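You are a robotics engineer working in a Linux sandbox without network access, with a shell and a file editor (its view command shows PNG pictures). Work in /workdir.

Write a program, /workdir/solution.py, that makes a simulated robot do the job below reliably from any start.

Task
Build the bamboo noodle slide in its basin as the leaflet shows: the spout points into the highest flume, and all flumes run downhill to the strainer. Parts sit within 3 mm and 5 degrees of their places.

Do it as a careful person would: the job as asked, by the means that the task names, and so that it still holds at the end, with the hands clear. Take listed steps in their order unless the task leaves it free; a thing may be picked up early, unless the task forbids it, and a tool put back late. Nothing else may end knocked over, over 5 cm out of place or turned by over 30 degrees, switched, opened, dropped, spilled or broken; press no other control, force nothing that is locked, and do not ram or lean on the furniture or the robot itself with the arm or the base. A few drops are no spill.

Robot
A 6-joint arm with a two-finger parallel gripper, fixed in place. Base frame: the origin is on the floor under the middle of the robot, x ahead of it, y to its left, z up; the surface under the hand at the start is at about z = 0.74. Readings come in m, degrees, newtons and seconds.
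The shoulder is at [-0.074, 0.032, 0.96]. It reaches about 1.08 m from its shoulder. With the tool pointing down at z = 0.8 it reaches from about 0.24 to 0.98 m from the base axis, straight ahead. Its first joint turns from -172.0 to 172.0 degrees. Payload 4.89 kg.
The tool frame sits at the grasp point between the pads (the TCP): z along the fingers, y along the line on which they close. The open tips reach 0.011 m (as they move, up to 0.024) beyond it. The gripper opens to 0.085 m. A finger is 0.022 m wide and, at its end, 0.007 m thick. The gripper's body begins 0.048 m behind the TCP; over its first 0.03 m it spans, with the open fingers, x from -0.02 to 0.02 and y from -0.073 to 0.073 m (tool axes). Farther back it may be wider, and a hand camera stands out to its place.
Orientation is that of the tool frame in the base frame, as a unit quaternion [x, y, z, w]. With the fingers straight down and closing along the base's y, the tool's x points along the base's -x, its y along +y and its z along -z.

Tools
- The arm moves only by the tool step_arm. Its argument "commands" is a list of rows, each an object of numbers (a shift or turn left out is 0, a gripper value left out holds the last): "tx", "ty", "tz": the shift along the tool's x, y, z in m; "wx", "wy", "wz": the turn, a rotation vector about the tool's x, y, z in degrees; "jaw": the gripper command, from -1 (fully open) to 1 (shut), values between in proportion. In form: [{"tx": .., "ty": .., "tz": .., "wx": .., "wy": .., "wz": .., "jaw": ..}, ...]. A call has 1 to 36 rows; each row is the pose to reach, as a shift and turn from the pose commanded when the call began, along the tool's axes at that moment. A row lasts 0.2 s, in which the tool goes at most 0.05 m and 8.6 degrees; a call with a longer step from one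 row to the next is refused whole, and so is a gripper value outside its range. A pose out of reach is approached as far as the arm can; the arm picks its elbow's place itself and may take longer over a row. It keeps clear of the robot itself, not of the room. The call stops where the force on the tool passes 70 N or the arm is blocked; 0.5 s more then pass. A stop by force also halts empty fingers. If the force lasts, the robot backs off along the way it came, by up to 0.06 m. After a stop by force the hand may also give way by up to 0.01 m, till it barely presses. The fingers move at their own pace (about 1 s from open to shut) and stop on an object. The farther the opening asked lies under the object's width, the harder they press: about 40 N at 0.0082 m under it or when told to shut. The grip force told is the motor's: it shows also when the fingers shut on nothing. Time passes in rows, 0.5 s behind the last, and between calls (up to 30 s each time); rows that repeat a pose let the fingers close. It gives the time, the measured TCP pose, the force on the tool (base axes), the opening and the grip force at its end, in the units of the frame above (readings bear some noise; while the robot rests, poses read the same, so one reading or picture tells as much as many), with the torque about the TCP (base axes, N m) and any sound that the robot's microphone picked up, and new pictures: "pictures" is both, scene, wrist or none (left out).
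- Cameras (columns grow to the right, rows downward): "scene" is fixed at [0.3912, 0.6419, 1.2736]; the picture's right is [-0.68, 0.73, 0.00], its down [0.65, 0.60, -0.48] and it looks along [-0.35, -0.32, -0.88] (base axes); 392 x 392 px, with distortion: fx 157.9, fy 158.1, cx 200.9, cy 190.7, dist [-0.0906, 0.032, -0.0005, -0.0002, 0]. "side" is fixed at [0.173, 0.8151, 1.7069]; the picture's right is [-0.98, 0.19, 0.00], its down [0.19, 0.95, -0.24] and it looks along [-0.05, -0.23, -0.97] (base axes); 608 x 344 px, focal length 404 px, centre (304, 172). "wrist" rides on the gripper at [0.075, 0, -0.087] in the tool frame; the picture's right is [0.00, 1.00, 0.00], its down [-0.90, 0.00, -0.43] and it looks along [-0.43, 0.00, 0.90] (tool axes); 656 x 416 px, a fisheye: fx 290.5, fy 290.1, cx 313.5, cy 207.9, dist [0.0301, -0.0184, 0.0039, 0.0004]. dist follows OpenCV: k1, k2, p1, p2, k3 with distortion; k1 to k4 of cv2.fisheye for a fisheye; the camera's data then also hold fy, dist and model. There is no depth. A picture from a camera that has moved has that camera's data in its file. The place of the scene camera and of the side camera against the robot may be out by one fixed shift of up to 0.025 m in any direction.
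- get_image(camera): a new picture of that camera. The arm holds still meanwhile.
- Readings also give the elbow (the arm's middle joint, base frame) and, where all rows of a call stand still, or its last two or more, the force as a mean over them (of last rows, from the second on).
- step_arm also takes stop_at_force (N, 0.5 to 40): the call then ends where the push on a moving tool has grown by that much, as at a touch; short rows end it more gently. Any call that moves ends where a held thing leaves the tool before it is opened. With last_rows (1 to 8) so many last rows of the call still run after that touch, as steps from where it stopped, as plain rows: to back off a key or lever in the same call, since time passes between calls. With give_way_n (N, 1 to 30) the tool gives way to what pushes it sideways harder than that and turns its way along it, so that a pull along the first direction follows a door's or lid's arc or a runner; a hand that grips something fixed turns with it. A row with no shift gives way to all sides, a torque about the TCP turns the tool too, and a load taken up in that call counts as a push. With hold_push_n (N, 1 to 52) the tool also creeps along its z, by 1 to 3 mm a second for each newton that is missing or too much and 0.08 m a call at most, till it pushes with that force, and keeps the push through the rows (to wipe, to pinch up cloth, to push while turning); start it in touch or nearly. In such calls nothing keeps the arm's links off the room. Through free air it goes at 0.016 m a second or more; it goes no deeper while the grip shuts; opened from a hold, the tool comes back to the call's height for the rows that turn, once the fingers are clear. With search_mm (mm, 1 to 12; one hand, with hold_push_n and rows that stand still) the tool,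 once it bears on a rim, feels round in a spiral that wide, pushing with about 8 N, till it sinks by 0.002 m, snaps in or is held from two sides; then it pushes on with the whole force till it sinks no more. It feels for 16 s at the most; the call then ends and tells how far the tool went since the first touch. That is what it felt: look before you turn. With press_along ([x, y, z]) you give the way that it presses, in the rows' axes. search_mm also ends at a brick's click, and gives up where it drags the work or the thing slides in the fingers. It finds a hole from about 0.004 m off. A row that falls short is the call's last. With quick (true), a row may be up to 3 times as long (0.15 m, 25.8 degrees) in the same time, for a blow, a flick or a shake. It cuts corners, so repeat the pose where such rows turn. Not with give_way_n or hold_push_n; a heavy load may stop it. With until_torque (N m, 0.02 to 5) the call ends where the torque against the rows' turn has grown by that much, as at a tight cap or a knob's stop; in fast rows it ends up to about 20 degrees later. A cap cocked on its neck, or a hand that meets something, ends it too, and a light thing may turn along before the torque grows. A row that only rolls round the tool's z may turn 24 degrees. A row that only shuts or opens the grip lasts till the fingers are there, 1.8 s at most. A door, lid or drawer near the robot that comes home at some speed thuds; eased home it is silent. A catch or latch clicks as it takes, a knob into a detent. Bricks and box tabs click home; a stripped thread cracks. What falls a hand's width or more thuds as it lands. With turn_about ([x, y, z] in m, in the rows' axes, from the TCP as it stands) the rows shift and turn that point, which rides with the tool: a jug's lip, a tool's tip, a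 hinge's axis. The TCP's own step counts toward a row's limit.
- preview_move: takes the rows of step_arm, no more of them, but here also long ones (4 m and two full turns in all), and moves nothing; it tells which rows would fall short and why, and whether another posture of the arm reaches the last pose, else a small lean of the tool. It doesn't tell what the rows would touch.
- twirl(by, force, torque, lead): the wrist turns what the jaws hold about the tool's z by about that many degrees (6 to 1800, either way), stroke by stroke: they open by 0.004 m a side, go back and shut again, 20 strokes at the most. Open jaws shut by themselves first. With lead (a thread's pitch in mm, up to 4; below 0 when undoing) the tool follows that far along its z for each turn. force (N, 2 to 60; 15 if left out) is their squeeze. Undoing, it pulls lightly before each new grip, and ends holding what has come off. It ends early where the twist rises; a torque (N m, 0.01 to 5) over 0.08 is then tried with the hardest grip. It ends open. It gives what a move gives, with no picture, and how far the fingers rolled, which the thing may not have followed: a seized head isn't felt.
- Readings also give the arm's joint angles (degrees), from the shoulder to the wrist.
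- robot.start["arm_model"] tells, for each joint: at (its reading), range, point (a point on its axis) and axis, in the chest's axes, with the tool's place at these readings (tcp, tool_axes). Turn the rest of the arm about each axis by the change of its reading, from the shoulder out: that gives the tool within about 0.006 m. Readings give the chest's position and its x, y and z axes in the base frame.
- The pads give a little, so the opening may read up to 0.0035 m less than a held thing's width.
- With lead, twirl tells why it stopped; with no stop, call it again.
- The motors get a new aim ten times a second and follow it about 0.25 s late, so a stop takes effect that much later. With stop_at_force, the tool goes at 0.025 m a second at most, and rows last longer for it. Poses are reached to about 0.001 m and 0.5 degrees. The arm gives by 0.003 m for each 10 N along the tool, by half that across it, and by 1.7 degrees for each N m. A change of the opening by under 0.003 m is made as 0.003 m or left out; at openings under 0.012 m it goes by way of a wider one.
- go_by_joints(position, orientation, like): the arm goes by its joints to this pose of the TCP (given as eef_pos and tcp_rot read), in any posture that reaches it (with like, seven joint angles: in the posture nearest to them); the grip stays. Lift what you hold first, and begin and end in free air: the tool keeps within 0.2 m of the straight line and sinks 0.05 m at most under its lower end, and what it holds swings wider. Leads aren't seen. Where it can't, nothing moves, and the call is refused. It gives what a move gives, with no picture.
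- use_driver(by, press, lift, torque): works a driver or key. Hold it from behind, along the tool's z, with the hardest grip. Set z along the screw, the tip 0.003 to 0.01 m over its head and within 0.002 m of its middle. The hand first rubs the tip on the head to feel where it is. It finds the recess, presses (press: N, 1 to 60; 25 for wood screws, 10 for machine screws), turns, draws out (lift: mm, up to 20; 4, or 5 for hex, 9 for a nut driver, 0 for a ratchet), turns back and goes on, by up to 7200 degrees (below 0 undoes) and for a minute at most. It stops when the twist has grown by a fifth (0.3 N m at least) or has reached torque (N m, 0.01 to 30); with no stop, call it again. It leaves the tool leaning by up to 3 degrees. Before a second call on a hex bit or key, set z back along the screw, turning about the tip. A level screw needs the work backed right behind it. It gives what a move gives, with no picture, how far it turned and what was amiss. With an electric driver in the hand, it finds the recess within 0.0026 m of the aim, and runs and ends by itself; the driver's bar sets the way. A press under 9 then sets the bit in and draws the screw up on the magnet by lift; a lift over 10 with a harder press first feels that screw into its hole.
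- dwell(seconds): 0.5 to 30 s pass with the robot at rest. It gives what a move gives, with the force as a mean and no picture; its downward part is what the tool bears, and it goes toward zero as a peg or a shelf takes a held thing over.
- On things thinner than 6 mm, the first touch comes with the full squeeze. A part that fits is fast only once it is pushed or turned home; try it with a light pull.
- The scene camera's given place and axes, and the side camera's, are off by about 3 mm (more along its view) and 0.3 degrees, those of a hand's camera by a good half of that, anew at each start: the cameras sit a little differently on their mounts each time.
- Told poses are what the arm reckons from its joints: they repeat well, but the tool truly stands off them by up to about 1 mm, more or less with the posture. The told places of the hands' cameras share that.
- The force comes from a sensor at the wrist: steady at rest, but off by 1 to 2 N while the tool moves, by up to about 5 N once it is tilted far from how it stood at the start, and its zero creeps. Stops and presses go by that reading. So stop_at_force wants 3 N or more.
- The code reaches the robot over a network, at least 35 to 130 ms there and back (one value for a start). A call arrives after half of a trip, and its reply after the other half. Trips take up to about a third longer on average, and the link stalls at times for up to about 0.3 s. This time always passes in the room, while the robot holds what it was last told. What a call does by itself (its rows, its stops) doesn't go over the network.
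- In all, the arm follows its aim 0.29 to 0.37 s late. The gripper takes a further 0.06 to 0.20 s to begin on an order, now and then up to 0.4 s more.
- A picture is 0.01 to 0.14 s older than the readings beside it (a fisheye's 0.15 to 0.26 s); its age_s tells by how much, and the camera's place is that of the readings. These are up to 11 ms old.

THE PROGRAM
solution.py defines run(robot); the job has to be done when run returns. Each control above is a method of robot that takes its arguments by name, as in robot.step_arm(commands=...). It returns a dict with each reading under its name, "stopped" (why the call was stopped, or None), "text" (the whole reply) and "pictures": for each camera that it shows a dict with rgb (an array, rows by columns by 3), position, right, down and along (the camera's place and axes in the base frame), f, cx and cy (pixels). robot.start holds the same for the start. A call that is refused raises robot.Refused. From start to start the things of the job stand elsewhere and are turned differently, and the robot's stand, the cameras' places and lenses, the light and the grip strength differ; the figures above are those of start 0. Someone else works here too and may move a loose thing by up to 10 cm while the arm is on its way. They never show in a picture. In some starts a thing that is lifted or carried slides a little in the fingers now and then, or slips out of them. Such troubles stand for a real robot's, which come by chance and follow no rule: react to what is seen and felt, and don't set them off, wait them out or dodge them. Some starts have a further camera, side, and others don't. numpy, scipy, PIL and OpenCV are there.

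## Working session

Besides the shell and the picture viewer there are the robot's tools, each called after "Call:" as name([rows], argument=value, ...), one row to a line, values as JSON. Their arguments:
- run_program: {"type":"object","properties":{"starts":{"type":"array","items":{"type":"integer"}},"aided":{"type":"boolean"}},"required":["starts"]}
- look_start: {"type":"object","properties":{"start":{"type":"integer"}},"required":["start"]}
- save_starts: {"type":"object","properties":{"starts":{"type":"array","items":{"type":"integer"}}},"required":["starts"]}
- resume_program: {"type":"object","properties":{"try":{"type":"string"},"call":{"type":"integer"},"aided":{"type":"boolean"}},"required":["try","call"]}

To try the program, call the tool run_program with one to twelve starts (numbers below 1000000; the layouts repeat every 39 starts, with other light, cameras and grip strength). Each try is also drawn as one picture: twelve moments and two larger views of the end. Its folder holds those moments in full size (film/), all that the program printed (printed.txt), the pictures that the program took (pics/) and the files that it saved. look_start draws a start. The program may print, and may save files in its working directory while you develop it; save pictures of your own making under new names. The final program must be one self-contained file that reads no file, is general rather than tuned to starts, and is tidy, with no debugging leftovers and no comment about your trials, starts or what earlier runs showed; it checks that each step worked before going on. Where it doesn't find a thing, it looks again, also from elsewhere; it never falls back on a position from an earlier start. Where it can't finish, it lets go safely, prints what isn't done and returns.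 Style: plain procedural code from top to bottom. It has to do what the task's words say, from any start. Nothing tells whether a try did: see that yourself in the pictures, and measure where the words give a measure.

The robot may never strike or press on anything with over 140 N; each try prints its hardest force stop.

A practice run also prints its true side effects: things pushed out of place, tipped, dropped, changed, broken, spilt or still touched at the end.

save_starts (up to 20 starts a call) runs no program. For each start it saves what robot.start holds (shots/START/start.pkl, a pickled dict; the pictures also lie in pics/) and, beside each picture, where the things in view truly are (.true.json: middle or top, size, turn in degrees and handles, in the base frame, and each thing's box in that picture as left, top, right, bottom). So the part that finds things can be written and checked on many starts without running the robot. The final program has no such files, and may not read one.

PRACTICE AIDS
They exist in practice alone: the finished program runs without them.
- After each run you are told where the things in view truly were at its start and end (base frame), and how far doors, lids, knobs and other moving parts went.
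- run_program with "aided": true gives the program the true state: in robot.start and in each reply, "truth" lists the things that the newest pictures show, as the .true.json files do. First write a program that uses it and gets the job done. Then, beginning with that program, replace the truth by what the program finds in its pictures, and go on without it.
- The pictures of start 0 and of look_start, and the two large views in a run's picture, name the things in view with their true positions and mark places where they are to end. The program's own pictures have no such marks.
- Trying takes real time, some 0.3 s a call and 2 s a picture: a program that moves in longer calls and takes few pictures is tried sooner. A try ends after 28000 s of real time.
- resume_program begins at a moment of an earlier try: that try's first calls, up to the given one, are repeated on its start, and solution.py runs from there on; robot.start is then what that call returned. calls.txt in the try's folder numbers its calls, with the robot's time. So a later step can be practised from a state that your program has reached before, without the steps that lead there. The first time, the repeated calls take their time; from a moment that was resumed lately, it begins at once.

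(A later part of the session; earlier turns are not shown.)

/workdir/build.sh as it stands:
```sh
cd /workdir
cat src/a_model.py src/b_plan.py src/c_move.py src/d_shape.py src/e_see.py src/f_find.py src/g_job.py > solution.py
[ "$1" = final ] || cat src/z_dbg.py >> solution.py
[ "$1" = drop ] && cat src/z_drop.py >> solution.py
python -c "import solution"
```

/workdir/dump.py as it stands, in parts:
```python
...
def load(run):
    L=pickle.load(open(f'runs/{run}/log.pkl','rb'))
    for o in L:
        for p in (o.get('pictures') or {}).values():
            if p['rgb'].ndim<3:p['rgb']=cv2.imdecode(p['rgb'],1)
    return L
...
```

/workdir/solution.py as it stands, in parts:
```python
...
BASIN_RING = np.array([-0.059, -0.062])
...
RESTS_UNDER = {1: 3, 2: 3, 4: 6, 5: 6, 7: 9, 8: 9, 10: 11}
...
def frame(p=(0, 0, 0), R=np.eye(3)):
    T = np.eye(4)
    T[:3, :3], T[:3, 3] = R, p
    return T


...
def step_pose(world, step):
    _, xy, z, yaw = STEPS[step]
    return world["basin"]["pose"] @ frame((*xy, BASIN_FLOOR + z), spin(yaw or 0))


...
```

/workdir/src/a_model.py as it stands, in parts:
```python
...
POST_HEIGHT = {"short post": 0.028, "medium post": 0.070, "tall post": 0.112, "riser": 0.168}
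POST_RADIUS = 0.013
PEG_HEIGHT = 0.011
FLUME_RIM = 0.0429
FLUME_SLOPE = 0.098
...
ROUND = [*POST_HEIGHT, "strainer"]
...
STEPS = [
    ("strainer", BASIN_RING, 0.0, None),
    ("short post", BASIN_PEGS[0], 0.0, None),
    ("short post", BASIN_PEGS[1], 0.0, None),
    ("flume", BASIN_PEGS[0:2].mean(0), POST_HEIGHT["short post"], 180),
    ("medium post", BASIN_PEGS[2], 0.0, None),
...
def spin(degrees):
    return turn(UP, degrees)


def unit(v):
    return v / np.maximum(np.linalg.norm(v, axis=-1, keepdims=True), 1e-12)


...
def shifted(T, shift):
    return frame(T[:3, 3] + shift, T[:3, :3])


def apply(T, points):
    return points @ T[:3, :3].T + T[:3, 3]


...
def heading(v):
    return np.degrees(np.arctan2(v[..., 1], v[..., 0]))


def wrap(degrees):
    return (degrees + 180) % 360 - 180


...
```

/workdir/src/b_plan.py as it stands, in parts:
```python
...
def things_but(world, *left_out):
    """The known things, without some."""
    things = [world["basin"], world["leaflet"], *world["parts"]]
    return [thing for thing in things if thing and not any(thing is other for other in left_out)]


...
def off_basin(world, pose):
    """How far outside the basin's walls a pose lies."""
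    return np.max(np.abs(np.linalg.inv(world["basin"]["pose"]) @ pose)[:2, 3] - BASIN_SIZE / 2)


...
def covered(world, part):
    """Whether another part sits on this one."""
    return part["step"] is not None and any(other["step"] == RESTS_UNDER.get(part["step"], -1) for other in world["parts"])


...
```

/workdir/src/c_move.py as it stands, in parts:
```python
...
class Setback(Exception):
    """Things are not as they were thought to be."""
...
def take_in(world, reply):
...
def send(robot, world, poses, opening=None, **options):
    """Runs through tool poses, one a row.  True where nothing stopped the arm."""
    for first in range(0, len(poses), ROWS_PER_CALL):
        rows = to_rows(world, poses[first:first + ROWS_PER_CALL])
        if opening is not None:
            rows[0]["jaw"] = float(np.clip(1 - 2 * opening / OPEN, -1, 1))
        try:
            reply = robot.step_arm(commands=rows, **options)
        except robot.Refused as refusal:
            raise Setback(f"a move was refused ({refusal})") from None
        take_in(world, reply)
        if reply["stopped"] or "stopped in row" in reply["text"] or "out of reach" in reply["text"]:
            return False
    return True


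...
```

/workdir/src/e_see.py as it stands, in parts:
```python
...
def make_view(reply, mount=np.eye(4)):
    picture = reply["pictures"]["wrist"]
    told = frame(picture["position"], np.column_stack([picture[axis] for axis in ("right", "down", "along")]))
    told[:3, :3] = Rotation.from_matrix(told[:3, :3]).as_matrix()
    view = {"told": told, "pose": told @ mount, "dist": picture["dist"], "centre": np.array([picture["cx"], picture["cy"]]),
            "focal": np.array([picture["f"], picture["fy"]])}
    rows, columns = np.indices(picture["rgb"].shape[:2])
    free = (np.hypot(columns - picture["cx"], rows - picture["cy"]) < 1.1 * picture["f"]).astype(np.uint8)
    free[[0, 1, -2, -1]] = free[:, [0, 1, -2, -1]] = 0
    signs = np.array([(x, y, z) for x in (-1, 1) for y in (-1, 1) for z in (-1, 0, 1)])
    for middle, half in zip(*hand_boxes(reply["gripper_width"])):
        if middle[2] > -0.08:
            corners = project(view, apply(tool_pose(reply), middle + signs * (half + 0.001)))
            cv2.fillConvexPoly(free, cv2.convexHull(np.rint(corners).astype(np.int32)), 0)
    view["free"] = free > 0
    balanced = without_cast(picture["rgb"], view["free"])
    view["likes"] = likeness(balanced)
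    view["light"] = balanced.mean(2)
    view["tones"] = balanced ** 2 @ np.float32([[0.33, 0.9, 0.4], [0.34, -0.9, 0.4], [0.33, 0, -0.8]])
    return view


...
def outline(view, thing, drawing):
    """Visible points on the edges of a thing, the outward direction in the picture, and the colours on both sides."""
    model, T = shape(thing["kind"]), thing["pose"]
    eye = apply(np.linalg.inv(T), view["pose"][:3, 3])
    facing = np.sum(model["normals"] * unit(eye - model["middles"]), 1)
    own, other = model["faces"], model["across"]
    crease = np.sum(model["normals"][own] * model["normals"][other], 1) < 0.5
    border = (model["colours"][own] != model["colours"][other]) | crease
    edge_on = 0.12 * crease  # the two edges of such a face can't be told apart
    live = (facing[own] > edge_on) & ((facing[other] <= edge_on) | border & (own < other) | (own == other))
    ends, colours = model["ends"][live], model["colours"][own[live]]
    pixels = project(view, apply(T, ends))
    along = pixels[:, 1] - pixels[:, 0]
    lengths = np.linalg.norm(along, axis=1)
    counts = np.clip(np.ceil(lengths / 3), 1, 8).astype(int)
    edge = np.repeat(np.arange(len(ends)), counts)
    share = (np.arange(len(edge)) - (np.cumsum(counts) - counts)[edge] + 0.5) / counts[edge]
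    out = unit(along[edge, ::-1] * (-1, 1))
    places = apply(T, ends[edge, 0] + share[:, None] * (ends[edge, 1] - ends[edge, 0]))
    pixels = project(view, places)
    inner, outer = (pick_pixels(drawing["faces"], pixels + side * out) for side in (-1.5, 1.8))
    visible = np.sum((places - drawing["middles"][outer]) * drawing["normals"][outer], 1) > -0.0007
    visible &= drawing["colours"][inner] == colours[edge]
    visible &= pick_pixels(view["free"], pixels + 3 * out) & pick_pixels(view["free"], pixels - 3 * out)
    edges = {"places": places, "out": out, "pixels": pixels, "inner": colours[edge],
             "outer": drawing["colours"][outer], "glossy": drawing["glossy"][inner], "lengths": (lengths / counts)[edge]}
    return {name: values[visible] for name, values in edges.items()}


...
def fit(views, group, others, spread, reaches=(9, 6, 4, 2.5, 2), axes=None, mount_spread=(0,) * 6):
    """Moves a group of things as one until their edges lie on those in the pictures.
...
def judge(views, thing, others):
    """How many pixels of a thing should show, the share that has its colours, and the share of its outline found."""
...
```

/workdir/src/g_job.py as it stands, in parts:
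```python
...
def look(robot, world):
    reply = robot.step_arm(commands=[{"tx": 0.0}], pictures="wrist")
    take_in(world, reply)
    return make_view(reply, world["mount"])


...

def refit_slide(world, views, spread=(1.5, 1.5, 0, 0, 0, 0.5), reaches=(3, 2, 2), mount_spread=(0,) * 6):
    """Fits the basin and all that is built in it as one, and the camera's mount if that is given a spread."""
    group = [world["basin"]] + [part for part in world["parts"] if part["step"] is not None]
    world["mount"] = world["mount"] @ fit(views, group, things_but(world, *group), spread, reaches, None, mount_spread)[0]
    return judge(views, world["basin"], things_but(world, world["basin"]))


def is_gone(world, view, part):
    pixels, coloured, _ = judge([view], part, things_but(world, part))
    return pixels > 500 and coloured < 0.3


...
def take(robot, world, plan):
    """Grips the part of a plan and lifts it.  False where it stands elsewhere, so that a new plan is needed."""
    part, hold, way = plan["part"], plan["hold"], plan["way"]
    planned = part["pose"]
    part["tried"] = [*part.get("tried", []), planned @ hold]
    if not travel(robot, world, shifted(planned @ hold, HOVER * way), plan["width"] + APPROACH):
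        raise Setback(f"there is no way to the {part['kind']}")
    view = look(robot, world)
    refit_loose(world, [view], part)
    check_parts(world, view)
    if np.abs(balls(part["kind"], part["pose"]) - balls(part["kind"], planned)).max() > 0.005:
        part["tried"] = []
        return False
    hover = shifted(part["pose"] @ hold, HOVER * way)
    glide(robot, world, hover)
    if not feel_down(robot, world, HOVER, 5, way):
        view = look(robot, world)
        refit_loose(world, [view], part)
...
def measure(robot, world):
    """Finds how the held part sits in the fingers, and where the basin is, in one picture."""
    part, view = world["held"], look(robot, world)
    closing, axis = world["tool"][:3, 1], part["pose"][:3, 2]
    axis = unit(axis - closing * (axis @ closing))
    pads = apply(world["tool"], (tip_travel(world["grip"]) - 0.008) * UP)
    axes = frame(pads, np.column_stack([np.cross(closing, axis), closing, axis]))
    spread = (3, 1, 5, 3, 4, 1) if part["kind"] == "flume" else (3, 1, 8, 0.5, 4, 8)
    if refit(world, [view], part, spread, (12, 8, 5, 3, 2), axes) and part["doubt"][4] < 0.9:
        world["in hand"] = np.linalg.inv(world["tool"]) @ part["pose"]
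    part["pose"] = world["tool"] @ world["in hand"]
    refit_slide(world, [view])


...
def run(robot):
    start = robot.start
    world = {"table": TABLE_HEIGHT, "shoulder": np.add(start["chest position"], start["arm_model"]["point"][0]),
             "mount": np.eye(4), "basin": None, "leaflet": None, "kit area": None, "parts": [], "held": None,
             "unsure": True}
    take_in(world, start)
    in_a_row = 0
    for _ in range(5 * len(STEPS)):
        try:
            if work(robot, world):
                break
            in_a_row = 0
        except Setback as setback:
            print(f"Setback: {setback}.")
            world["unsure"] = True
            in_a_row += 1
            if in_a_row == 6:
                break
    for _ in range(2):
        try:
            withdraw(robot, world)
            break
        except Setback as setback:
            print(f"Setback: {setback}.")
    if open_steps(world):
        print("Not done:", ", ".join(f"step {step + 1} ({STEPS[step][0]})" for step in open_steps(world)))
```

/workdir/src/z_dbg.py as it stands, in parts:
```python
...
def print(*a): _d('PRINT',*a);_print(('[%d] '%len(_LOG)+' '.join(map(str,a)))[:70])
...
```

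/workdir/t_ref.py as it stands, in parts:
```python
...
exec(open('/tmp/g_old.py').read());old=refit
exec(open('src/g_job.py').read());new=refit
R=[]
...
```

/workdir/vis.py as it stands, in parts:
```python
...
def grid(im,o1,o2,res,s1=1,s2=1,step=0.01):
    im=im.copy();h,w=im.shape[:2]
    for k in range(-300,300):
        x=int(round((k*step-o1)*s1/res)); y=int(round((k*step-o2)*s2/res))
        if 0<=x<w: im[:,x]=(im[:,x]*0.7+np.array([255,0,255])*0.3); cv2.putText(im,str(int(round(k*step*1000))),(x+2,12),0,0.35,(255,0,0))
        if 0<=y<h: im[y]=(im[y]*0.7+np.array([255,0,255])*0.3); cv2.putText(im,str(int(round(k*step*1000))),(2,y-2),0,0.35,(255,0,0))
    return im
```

```bash
cd /workdir && python - <<'E'
s=open('src/g_job.py').read()
s=s.replace('''def is_gone(world, view, part):''','''def follow_slide(world, view):
    """Refits the slide in a picture taken over it.  Where that fits poorly, a wider fit is kept if it is much better."""
    if off_basin(world, world["tool"]) > 0.03:
        return
    outlined = refit_slide(world, [view])[2]
    if outlined < 0.45:
        poses = [(thing, thing["pose"]) for thing in things_but(world)]
        if refit_slide(world, [view], (4, 4, 0, 0, 0, 1), (16, 11, 7, 4, 2))[2] < outlined + 0.15:
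            for thing, pose in poses:
                thing["pose"] = pose


def is_gone(world, view, part):''')
s=s.replace('''    part["pose"] = world["tool"] @ world["in hand"]
    refit_slide(world, [view])''','''    part["pose"] = world["tool"] @ world["in hand"]
    follow_slide(world, view)''')
s=s.replace('''    view = look(robot, world)
    refit_slide(world, [view])
    if not (refit_loose''','''    view = look(robot, world)
    follow_slide(world, view)
    if not (refit_loose''')
open('src/g_job.py','w').write(s)
E
cat > t_fol.py <<'E'
import pickle,glob,sys,copy
for f in('a_model','b_plan','c_move','d_shape','e_see','f_find','g_job'): exec(open(f'src/{f}.py').read())
n=0;rng=np.random.default_rng(0);Z=[]
for d in sorted(sum([glob.glob(f'runs/{a}*') for a in sys.argv[1:]],[])):
    L=pickle.load(open(d+'/log.pkl','rb'))
    for i,o in enumerate(L):
        w=o.get('world')
        if not(w and 'measure<carry' in o['tag'] and w['held']):continue
        p=o['pictures']['wrist'];p['rgb']=cv2.imdecode(p['rgb'],1);take_in(w,o);v=make_view(o,w['mount'])
        if off_basin(w,w['tool'])>.03:continue
        a=copy.deepcopy(w);r=refit_slide(a,[v]);b=copy.deepcopy(w);follow_slide(b,v);n+=1
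        e=(b['basin']['pose']-a['basin']['pose'])[:2,3]*1000
        if np.abs(e).max()>.01:
            t=[t for t in o['truth'] if 'basin' in t['name']][0]
            print(d[5:],i,'%.2f -> %.2f'%(r[2],judge([v],b['basin'],things_but(b,b['basin']))[2]),((a['basin']['pose'][:2,3]-t['centre'][:2])*1e3).round(1),((b['basin']['pose'][:2,3]-t['centre'][:2])*1e3).round(1))
        c=copy.deepcopy(w);s=np.r_[unit(rng.normal(size=2))*.0045,0]
        for t in [c['basin']]+[p for p in c['parts'] if p['step'] is not None]:t['pose']=shifted(t['pose'],s)
        c2=copy.deepcopy(c);refit_slide(c2,[v]);follow_slide(c,v)
        Z.append([np.linalg.norm((x['basin']['pose']-a['basin']['pose'])[:2,3])*1e3 for x in(c2,c)])
Z=np.array(Z);print(n,'left off >1.5mm after a 4.5 mm push: old',(Z[:,0]>1.5).sum(),'new',(Z[:,1]>1.5).sum())
E
(timeout 560 python t_fol.py 026 024 > v/r1.txt 2>&1 & timeout 560 python t_fol.py 022 > v/r2.txt 2>&1; wait); cat v/r1.txt v/r2.txt
```

```text
026_start123 30 0.22 -> 0.42 [ 0.3 -4.3] [ 0.6 -0.2]
159 left off >1.5mm after a 4.5 mm push: old 140 new 98
157 left off >1.5mm after a 4.5 mm push: old 141 new 105
```

```bash
cd /workdir && cat > t_fol2.py <<'E'
import pickle,glob,sys,copy,time
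for f in('a_model','b_plan','c_move','d_shape','e_see','f_find','g_job'): exec(open(f'src/{f}.py').read())
n=0;rng=np.random.default_rng(0);Z=[]
def push(w,s):
    c=copy.deepcopy(w)
    for t in [c['basin']]+[p for p in c['parts'] if p['step'] is not None]:t['pose']=shifted(t['pose'],s)
    return c
for d in sorted(sum([glob.glob(f'runs/{a}*') for a in sys.argv[1:]],[])):
    L=pickle.load(open(d+'/log.pkl','rb'))
    for i,o in enumerate(L):
        w=o.get('world')
        if not(w and 'measure<carry' in o['tag'] and w['held']):continue
        p=o['pictures']['wrist'];p['rgb']=cv2.imdecode(p['rgb'],1);take_in(w,o);v=make_view(o,w['mount'])
        if off_basin(w,w['tool'])>.03 or rng.random()<.4:continue
        a=copy.deepcopy(w);r=refit_slide(a,[v])[2]
        s=np.r_[unit(rng.normal(size=2))*.0045,0];row=[r]
        dist=lambda x:np.linalg.norm((x['basin']['pose']-a['basin']['pose'])[:2,3])*1e3
        c=push(w,s);r2=refit_slide(c,[v])[2];row+=[r2,dist(c)]
        for src in(c,a):
            for sp,re in(((4,4,0,0,0,1),(16,11,7,4,2)),((4,4,0,0,0,.5),(10,7,4,2,2))):
                x=copy.deepcopy(src);row+=[refit_slide(x,[v],sp,re)[2],dist(x)]
        Z.append(row)
np.save('v/z%s.npy'%sys.argv[1],Z)
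E
(timeout 560 python t_fol2.py 024 & timeout 560 python t_fol2.py 022; wait); python - <<'E'
import numpy as np
Z=np.vstack([np.load(f'/workdir/v/z{a}.npy') for a in('022','024')]);print(len(Z))
print('rating right',np.quantile(Z[:,0],[.02,.1,.5]).round(2),'wrong',np.quantile(Z[Z[:,2]>1.5,1],[.1,.5,.9]).round(2))
for k in (0,1):
    r,d,r0,d0=Z[:,3+2*k],Z[:,4+2*k],Z[:,7+2*k],Z[:,8+2*k]
    print('wide',k,'converges',(d<1.5).mean().round(2),'runs off from the right place',(d0>1.5).mean().round(2))
    for m in(.05,.1,.15):print('  margin',m,'recovered',np.mean(np.where(r>Z[:,1]+m,d,Z[:,2])<1.5).round(2),'false',np.sum((r0>Z[:,0]+m)&(d0>1.5)))
E
```

```text
208
rating right [0.32 0.45 0.69] wrong [0.3  0.51 0.74]
wide 0 converges 0.98 runs off from the right place 0.02
  margin 0.05 recovered 0.74 false 0
  margin 0.1 recovered 0.65 false 0
  margin 0.15 recovered 0.59 false 0
wide 1 converges 0.99 runs off from the right place 0.0
  margin 0.05 recovered 0.75 false 0
  margin 0.1 recovered 0.65 false 0
  margin 0.15 recovered 0.61 false 0
```

```bash
cd /workdir && python - <<'E'
import numpy as np
Z=np.vstack([np.load(f'/workdir/v/z{a}.npy') for a in('022','024')])
r,d,r0,d0=Z[:,5],Z[:,6],Z[:,9],Z[:,10]
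print(np.quantile(d,[.5,.9,.97,1]).round(2),np.quantile(d0,[.5,.9,.97,1]).round(2))
for m in(-.2,-.1,-.05,0):print(m,np.mean(np.where(r>Z[:,1]+m,d,Z[:,2])<1.5).round(2),np.sum((r0>Z[:,0]+m)&(d0>1)))
print(Z[(d0>1)|(d>1.5)].round(2)[:,[0,1,2,5,6,9,10]])
E
```

```text
[0.01 0.06 0.24 4.85] [0.01 0.04 0.27 4.  ]
-0.2 0.97 2
-0.1 0.92 2
-0.05 0.9 2
0 0.84 1
[[0.85 0.77 4.5  0.71 3.78 0.85 0.01]
 [0.66 0.56 4.81 0.57 4.85 0.66 0.32]
 [0.56 0.65 4.76 0.75 1.31 0.75 1.03]
 [0.8  0.58 3.81 0.32 1.64 0.8  0.05]
 [0.79 0.38 4.15 0.81 0.11 0.77 4.  ]]
```

```bash
cd /workdir && python - <<'E'
s=open('src/g_job.py').read()
old=s[s.index("def follow_slide"):s.index("def is_gone")]
new='''def follow_slide(world, view):
    """Refits the slide in a picture taken over it: finely, then more widely, and keeps the better fit."""
    if off_basin(world, world["tool"]) < 0.03:
        outlined = refit_slide(world, [view], (1.5, 1.5, 0, 0, 0, 0.5), (3, 2, 2))[2]
        poses = [(thing, thing["pose"]) for thing in things_but(world)]
        if refit_slide(world, [view], (4, 4, 0, 0, 0, 0.5), (10, 7, 4, 2, 2))[2] < outlined:
            for thing, pose in poses:
                thing["pose"] = pose


'''
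s=s.replace(old,new).replace("def refit_slide(world, views, spread=(1.5, 1.5, 0, 0, 0, 0.5), reaches=(3, 2, 2), mount_spread=(0,) * 6):","def refit_slide(world, views, spread, reaches, mount_spread=(0,) * 6):")
open('src/g_job.py','w').write(s)
E
sh build.sh; cat src/d_shape.py src/f_find.py; awk 'length>120{print FILENAME": "FNR": "length}' src/[a-g]_*.py
```

```text
# ---------------------------------------------------------------- shapes
# A surface is a pair of arrays: quadrilaterals and their colours.  Profiles are in mm.
GREEN, STRAW, BROWN, WHITE, GREY, PAPER = range(1, 7)


def skin(grid, colours, T=np.eye(4)):
    """The bands between the rows of a grid of points, cut up into short pieces."""
    rows, paints = [grid[0]], []
    for a, b, colour in zip(grid, grid[1:], colours):
        n = int(np.linalg.norm(b - a, axis=1).max() // 9) + 1
        rows += [a + (b - a) * k / n for k in range(1, n + 1)]
        paints += [colour] * n
    grid = apply(T, np.array(rows) / 1000)
    quads = np.stack([grid[:-1, :-1], grid[:-1, 1:], grid[1:, 1:], grid[1:, :-1]], 2)
    return quads.reshape(-1, 4, 3), np.repeat(paints, grid.shape[1] - 1)


def lathe(profile, colours, T=np.eye(4), n=24, arc=360):
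    """Turns rows of radius and height about z."""
    radius, height = np.array(profile, float).T
    a = np.radians(np.linspace(0, arc, n + 1))
    grid = np.stack([np.outer(radius, np.cos(a)), np.outer(radius, np.sin(a)), np.outer(height, np.ones(n + 1))], 2)
    return skin(grid, np.broadcast_to(colours, len(profile) - 1), T)


def post_surfaces(height):
    profile, colours = [(0, 0), (13, 0)], [GREEN]
    for node in np.arange(34.8, height - 10, 42):
        profile += [(13, node - 2), (13.9, node), (13, node + 2)]
        colours += [GREEN, STRAW, STRAW]
    profile += [(radius, height + z) for radius, z in ((13, 0), (5, 0), (5, 8.2), (3, 10.8), (0, 10.8))]
    return [lathe(profile, colours + [GREEN, GREEN, STRAW, STRAW, STRAW])]


def flume_surfaces():
    outer, inner, end, wall = 21.1, 17.4, 75.6, -71.5
    T = frame((0.0012, 0, FLUME_RIM), turn((0, 1, 0), 5.6) @ np.array([[0, 0, 1], [-1, 0, 0], [0, -1, 0]]))
    pipe = [(0, -end), (outer, -end), (outer, end), (inner, end), (inner, wall), (0, wall)]
    rim = np.array([[(outer, 0, end), (inner, 0, end)], [(outer, 0, -end), (inner, 0, wall)],
                    [(-outer, 0, -end), (-inner, 0, wall)], [(-outer, 0, end), (-inner, 0, end)]])
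    feet = [lathe([(0, 0), (11.9, 0), (11.9, 12), (10.4, 24 - 1000 * x * FLUME_SLOPE)], BROWN, frame((x, 0, 0)))
            for x in (-FLUME_FOOT, FLUME_FOOT)]
    return [lathe(pipe, [STRAW, GREEN, STRAW, STRAW, STRAW], T, 16, 180), skin(rim, [STRAW] * 3, T), *feet]


def basin_surfaces():
    square = np.array([(1, -1), (1, 1), (-1, 1), (-1, -1), (1, -1)])
    square = np.vstack([np.linspace(a, b, 20, endpoint=False) for a, b in zip(square, square[1:])] + [square[:1]])
    loops = [(128.1, 105.6, 0), (128.1, 105.6, 19.5), (124.5, 102.2, 19.5), (124.5, 102.2, 8), (0, 0, 8)]
    tray = skin(np.array([np.c_[square * (x, y), np.full(len(square), z)] for x, y, z in loops]), [GREY] * 4)
    ring = lathe([(28.9, 0), (28.9, 5.9), (25.8, 5.9), (25.8, 0)], WHITE, frame((*BASIN_RING, BASIN_FLOOR)), 36)
    peg = [(4.6, 0), (4.6, 9.1), (3, 13.3), (0, 13.3)]
    return [tray, ring] + [lathe(peg, WHITE, frame((*xy, BASIN_FLOOR)), 16) for xy in BASIN_PEGS]


def surfaces_of(kind):
    if kind in POST_HEIGHT:
        return post_surfaces(1000 * POST_HEIGHT[kind])
    if kind == "flume":
        return flume_surfaces()
    if kind == "spout cup":
        return [lathe([(0, 0), (20, 0), (20, 45.6), (16.7, 45.6), (16.7, 17.9), (0, 17.9)], BROWN, n=32),
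                lathe([(5.4, 19), (5.4, 49), (0, 49)], GREEN, frame((0, 0, 0.0272), turn((0, 1, 0), 100)), 16)]
    if kind == "strainer":
        return [lathe([(0, 0), (22.9, 0), (22.9, 8.2), (27.9, 8.2), (28.6, 34.6), (24, 34.6), (24, 11), (0, 11)],
                      BROWN, n=36)]
    if kind == "basin":
        return basin_surfaces()
    sheet = np.array([[(x, 0.589 * s, 0.808 * s) for x in np.linspace(-210, 210, 29)] for s in (0, 328)])
    return [skin(sheet, [PAPER])]


@functools.cache
def shape(kind):
    """The faces of a thing and their edges, with the face that lies across each edge."""
    quads, colours = (np.concatenate(arrays) for arrays in zip(*surfaces_of(kind)))
    areas = np.cross(quads[:, 2] - quads[:, 0], quads[:, 3] - quads[:, 1]) / 2
    ends = np.stack([quads, np.roll(quads, -1, 1)], 2).reshape(-1, 2, 3)
    keys = np.unique(np.round(ends.mean(1) * 1e5 + 0.123), axis=0, return_inverse=True)[1].ravel()
    faces = np.arange(len(keys)) // 4
    across = np.where(np.bincount(keys)[keys] == 2, np.bincount(keys, faces)[keys] - faces, faces).astype(int)
    real = np.linalg.norm(ends[:, 1] - ends[:, 0], axis=1) > 1e-5
    return {"quads": quads, "colours": colours, "middles": quads.mean(1), "normals": unit(areas),
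            "areas": np.linalg.norm(areas, axis=1), "ends": ends[real], "faces": faces[real], "across": across[real]}


# ---------------------------------------------------------------- finding things
def where_posts_show(picture, table):
    """Roughly where the scene camera sees green parts, or None."""
    rows, columns = np.nonzero(likeness(without_cast(picture["rgb"], True))[..., GREEN] > 0.9)
    rays = (np.outer((columns - picture["cx"]) / picture["f"], picture["right"])
            + np.outer((rows - picture["cy"]) / picture["f"], picture["down"]) + picture["along"])
    rays = rays[rays[:, 2] < -0.1]
    places = picture["position"] + rays * (table + 0.04 - picture["position"][2]) / rays[:, 2:]
    places = places[np.linalg.norm(places[:, :2], axis=1) < 0.9]
    return np.median(places, axis=0) if len(places) > 30 else None


def basin_guesses(view, table):
    """Poses at which a white ring and pegs show in a picture, with how well they do."""
    pitch = 0.002
    grid = plane_grid(view["pose"][:3, 3], 0.45, pitch, table + BASIN_FLOOR + 0.005)
    pixels = project(view, grid).astype(np.float32)
    light = np.log(cv2.remap(view["light"], pixels, None, cv2.INTER_LINEAR) + 10)
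    bright = cv2.GaussianBlur(light, (0, 0), 0.8) - cv2.GaussianBlur(light, (0, 0), 3)
    bright = ramp(bright, 0, 0.08) * pick_pixels(view["likes"][..., 0] * view["free"], pixels)
    thin = cv2.dilate(bright, np.ones((2, 2)))
    ring = sum(np.roll(layer, -np.rint(p[1::-1] / pitch).astype(int), (0, 1)) * sign / 24
               for layer, radius, sign in ((thin, 0.0274, 1), (bright, 0.019, -1)) for p in circle(radius, 0, 24))
    peaks = np.argwhere((ring == ndimage.maximum_filter(ring, 15)) & (ring > 0.35))
    spots = cv2.blur(bright, (3, 3))
    spots = cv2.dilate(spots, np.ones((3, 3))) - cv2.blur(bright, (13, 13))
    yaws = np.arange(0, 360, 1.5)
    offsets = (BASIN_PEGS - BASIN_RING) @ spin(yaws)[:, :2, :2].transpose(0, 2, 1) / pitch
    guesses = []
    for row, column in peaks:
        pegs = pick_pixels(spots, offsets + (column, row)).mean(1)
        R = spin(yaws[np.argmax(pegs)])
        guesses.append((ring[row, column] * pegs.max(), frame((*(grid[row, column, :2] - R[:2, :2] @ BASIN_RING), table), R)))
    return guesses


def find_basin(views, table):
    guesses = [(score, pose, view) for view in views for score, pose in basin_guesses(view, table) if score > 0.2]
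    for score, pose, view in sorted(guesses, key=lambda guess: -guess[0])[:4]:
        basin = {"kind": "basin", "pose": pose}
        fit([view], [basin], [], (8, 8, 4, 0.5, 0.5, 4), (5, 4, 3, 2))
        if score * judge([view], basin, [])[2] > 0.18:
            return {"kind": "basin", "pose": frame((*basin["pose"][:2, 3], table), spin(heading(basin["pose"][:3, 0])))}
    return None


def find_leaflet(views, basin):
    """The sheet leans behind one of the basin's long sides: its white margin stands out from the table."""
    def contrast(poses, points, inward):
        total = 0
        for view in views:
            inside, outside = (project(view, (points + side * inward) @ poses[:, :3, :3].transpose(0, 2, 1)
                                       + poses[:, None, :3, 3]) for side in (0.004, -0.005))
            light, plain = view["light"], view["likes"][..., 0] * view["free"]
            step = np.clip((pick_pixels(light, inside) - pick_pixels(light, outside)) / 20, -1, 1)
            total = total + np.mean(step * pick_pixels(plain, inside) * pick_pixels(plain, outside), axis=1)
        return total / len(views)

    slope = np.array([0, 0.589, 0.808])
    poses = np.array([basin["pose"] @ frame(R=spin(side)) @ frame((0, distance, 0), spin(yaw)) for side in (0, 180)
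                      for distance in np.arange(0.115, 0.22, 0.002) for yaw in np.arange(-15, 15.1, 0.75)])
    scores = contrast(poses, np.outer(np.linspace(-0.14, 0.14, 40), (1, 0, 0)), slope)
    if scores.max() < 0.25:
        return None
    poses = np.array([poses[np.argmax(scores)] @ frame((x, 0, 0)) for x in np.arange(-0.12, 0.12, 0.002)])
    sides = np.array([(x, 0, 0) + s * slope for x in (-0.21, 0.21) for s in np.linspace(0.005, 0.09, 12)])
    scores = (contrast(poses, sides, -np.sign(sides) * (1, 0, 0))
              + 3 * contrast(poses, np.outer(np.linspace(-0.21, 0.21, 106), (1, 0, 0)), slope))
    return {"kind": "leaflet", "pose": poses[np.argmax(scores)]}


def unexplained(view, known):
    """For each pixel and colour: positive where it speaks for a part not yet known, negative where against."""
    drawing = draw(view, known, known)
    colours = drawing["colours"][drawing["faces"]]
    taken = cv2.dilate(((colours > 0) & (colours < WHITE)).astype(np.uint8), np.ones((3, 3)))
    plain = view["likes"][..., :1]
    evidence = 1.3 * view["likes"] - 0.7 * plain - 0.3
    evidence[..., :1] = 1 - 2 * plain
    return evidence * (view["free"] & (taken == 0))[..., None]


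def search(world, views, kind, tilt):
    """The part of this kind and tilt that best accounts for what the known things leave unexplained, or None."""
    model, known = shape(kind), things_but(world)
    evidence = [unexplained(view, known) for view in views]
    probes = np.searchsorted(np.cumsum(model["areas"]), (np.arange(90) + 0.5) / 90 * model["areas"].sum())
    middle = np.average(model["middles"], 0, model["areas"])
    R = Rotation.from_euler("zyx", tilt, degrees=True).as_matrix()
    height = (R[2] @ middle - (model["quads"] @ R[2]).min()) * UP
    cells = plane_grid((0, 0), 0.45, 0.005, 0).reshape(-1, 3)
    cells[np.all(np.abs(cells[:, :2]) < BASIN_SIZE / 2, axis=1), 2] = BASIN_FLOOR
    cells = apply(world["basin"]["pose"], cells) + height
    votes = [pick_pixels(cv2.dilate(e[..., 0], np.ones((5, 5))), project(view, cells))
             for view, e in zip(views, evidence)]
    cells = cells[(np.sum(votes, 0) > 0.5) & (np.sum(votes, 0) > 0.3 * np.sum(np.abs(votes), 0))]
    guesses = []
    for yaw in [] if len(cells) == 0 else range(0, 360, 10) if any(tilt) or kind not in ROUND else [0]:
        T = frame(R=spin(yaw) @ R) @ frame(-middle)
        points = cells[:, None] + apply(T, model["middles"][probes])
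        normals, colours = model["normals"][probes] @ T[:3, :3].T, model["colours"][probes]
        scores = np.zeros(len(cells))
        for view, e in zip(views, evidence):
            facing = np.maximum(unit(view["pose"][:3, 3] - cells) @ normals.T, 0)
            votes = pick_pixels(e, project(view, points))[:, np.arange(len(probes)), colours]
            scores += np.sum(np.maximum(votes, may_glare(colours, normals) - 1.0) * facing, 1)
        guesses.append((scores.max(), shifted(T, cells[np.argmax(scores)])))
    best, tried = None, []
    for score, pose in sorted(guesses, key=lambda guess: -guess[0]):
        if score < 0.75 * max(guess[0] for guess in guesses) or score <= 0 or len(tried) == 6:
            break
        if any(np.abs(pose - other)[:3, :3].max() < 0.45 and np.abs(pose - other)[:3, 3].max() < 0.04 for other in tried):
            continue
        tried.append(pose)
        part = {"kind": kind, "pose": pose, "step": None}
        fit(views, [part], known, FALLEN if any(tilt) else STANDING, (7, 5, 3, 2), frame(apply(pose, middle)))
        pixels, coloured, outlined = judge(views, part, known)
        part["rating"] = coloured * outlined
        if pixels > 300 and coloured > 0.6 and outlined > 0.4 and (best is None or part["rating"] > best["rating"]):
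            best = part
    return best
src/b_plan.py: 352: 123
src/e_see.py: 48: 124
src/e_see.py: 129: 121
src/f_find.py: 35: 126
src/f_find.py: 114: 122
src/g_job.py: 76: 122
```

```bash
cd /workdir && python - <<'E'
def rep(f,a,b):
    s=open(f).read();assert a in s,(f,a);open(f,'w').write(s.replace(a,b))
rep('src/b_plan.py','''    return part["step"] is not None and any(other["step"] == RESTS_UNDER.get(part["step"], -1) for other in world["parts"])''','''    return any(other["step"] == RESTS_UNDER.get(part["step"], -1) for other in world["parts"])''')
rep('src/e_see.py','''    view = {"told": told, "pose": told @ mount, "dist": picture["dist"], "centre": np.array([picture["cx"], picture["cy"]]),
            "focal": np.array([picture["f"], picture["fy"]])}''','''    view = {"pose": told @ mount, "dist": picture["dist"], "centre": np.array([picture["cx"], picture["cy"]]),
            "focal": np.array([picture["f"], picture["fy"]])}''')
rep('src/e_see.py','''    edges = {"places": places, "out": out, "pixels": pixels, "inner": colours[edge],
             "outer": drawing["colours"][outer], "glossy": drawing["glossy"][inner], "lengths": (lengths / counts)[edge]}''','''    edges = {"places": places, "out": out, "pixels": pixels, "lengths": (lengths / counts)[edge],
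             "inner": colours[edge], "outer": drawing["colours"][outer], "glossy": drawing["glossy"][inner]}''')
rep('src/f_find.py','''        guesses.append((ring[row, column] * pegs.max(), frame((*(grid[row, column, :2] - R[:2, :2] @ BASIN_RING), table), R)))''','''        middle = grid[row, column, :2] - R[:2, :2] @ BASIN_RING
        guesses.append((ring[row, column] * pegs.max(), frame((*middle, table), R)))''')
rep('src/f_find.py','''        if any(np.abs(pose - other)[:3, :3].max() < 0.45 and np.abs(pose - other)[:3, 3].max() < 0.04 for other in tried):''','''        if any(np.all(np.abs(pose - other) < (0.45, 0.45, 0.45, 0.04)) for other in tried):''')
rep('src/g_job.py','''    world["mount"] = world["mount"] @ fit(views, group, things_but(world, *group), spread, reaches, None, mount_spread)[0]
''','''    correction, _ = fit(views, group, things_but(world, *group), spread, reaches, None, mount_spread)
    world["mount"] = world["mount"] @ correction
''')
E
grep -n '"told"' src/[a-g]_*.py; sh build.sh final; python - <<'E'
import re,ast
s=open('/workdir/solution.py').read();t=ast.parse(s)
names=[n.name for n in t.body if isinstance(n,(ast.FunctionDef,ast.ClassDef))]+[x.id for n in t.body if isinstance(n,ast.Assign) for tg in n.targets for x in ast.walk(tg) if isinstance(x,ast.Name)]
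print([n for n in names if len(re.findall(r'\b'+n+r'\b',s))<2], len(s.split('\n')), max(map(len,s.split('\n'))))
E
python -m pyflakes solution.py 2>&1 | head; ls runs/026_start123 runs/026_start123/film | head -30; cat chk.py
```

```text
['run', 'PEG_HEIGHT'] 1482 120
python3.13: No module named pyflakes
runs/026_start123:
calls.txt
dbg.txt
film
film.png
log.pkl
pics
printed.txt
solution.py

runs/026_start123/film:
00_0s.png
01_28s.png
02_69s.png
03_116s.png
04_154s.png
05_199s.png
06_256s.png
07_348s.png
08_437s.png
09_572s.png
10_718s.png
11_844s.png
"""python chk.py RUNPREFIX: true end errors of aided runs"""
import glob,pickle
from t_plan import *
for d in sorted(glob.glob(f'runs/{sys.argv[1]}_*'),key=lambda d:int(d.split('start')[1])):
    L=pickle.load(open(d+'/log.pkl','rb'));T=max([e['truth'] for e in L[-12:] if e.get('truth')][::-1],key=len)
    P=[{**conv(t),'tilt':t['tilt']} for t in T];w={'basin':[p for p in P if p['kind']=='basin'][0]};E=[]
    for i,(k,*_) in enumerate(STEPS):
        o,t=min([(np.linalg.inv(step_pose(w,i))@p['pose'],p['tilt']) for p in P if p['kind']==k] or [(frame((1,1,1)),0)],key=lambda x:np.linalg.norm(x[0][:3,3]))
        E.append((np.linalg.norm(o[:3,3])*1000,0 if k in ROUND else abs(heading(o[:3,0])),t))
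    E=np.array(E);print(d.split('_')[1],'mm %.1f(%d) yaw %.1f(%d) tilt %.1f(%d)'%tuple(x for c in E.T for x in (c.max(),c.argmax())))
```

```bash
cd /workdir && python - <<'E'
def rep(f,a,b):
    s=open(f).read();assert a in s,(f,a);open(f,'w').write(s.replace(a,b))
rep('src/a_model.py','PEG_HEIGHT = 0.011\n','')
rep('src/c_move.py','''        try:
            reply = robot.step_arm(commands=rows, **options)
        except robot.Refused as refusal:
            raise Setback(f"a move was refused ({refusal})") from None
''','''        reply = robot.step_arm(commands=rows, **options)
''')
rep('src/g_job.py','except Setback as setback','except (Setback, robot.Refused) as setback')
E
sh build.sh final
cat > endchk.py <<'E'
"""python endchk.py < lines 'START: basin x y yaw; 12 x (x y z[ yaw])' in mm, in the order of the reply"""
import sys,numpy as np
from solution import *
K=['short post','short post','flume','medium post','medium post','flume','tall post','tall post','flume','riser','spout cup','strainer']
C={'flume':(0,0,.025),'spout cup':(.0145,0,.023),'strainer':(0,0,.0173)}
for l in sys.stdin:
    if not l.strip():continue
    s,r=l.split(':');V=[list(map(float,x.split())) for x in r.split(';')];b=V[0]
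    w={'basin':{'pose':frame((b[0]/1e3,b[1]/1e3,.74),spin(b[2]))}};E=[]
    for i,(k,*_) in enumerate(STEPS):
        T=step_pose(w,i);c=apply(T,np.array(C.get(k) or (0,0,POST_HEIGHT[k]/2+.0054)))*1e3
        v=min([v for v,kk in zip(V[1:],K) if kk==k],key=lambda v:np.linalg.norm(v[:3]-c))
        E.append((np.linalg.norm(v[:3]-c),abs(wrap(v[3]-heading(T[:3,0]))) if k not in ROUND else 0))
    E=np.array(E);print(s,'worst %.1f mm (step %d), %.0f deg'%(E[:,0].max(),E[:,0].argmax()+1,E[:,1].max()))
E
```

```text
(no output)
```

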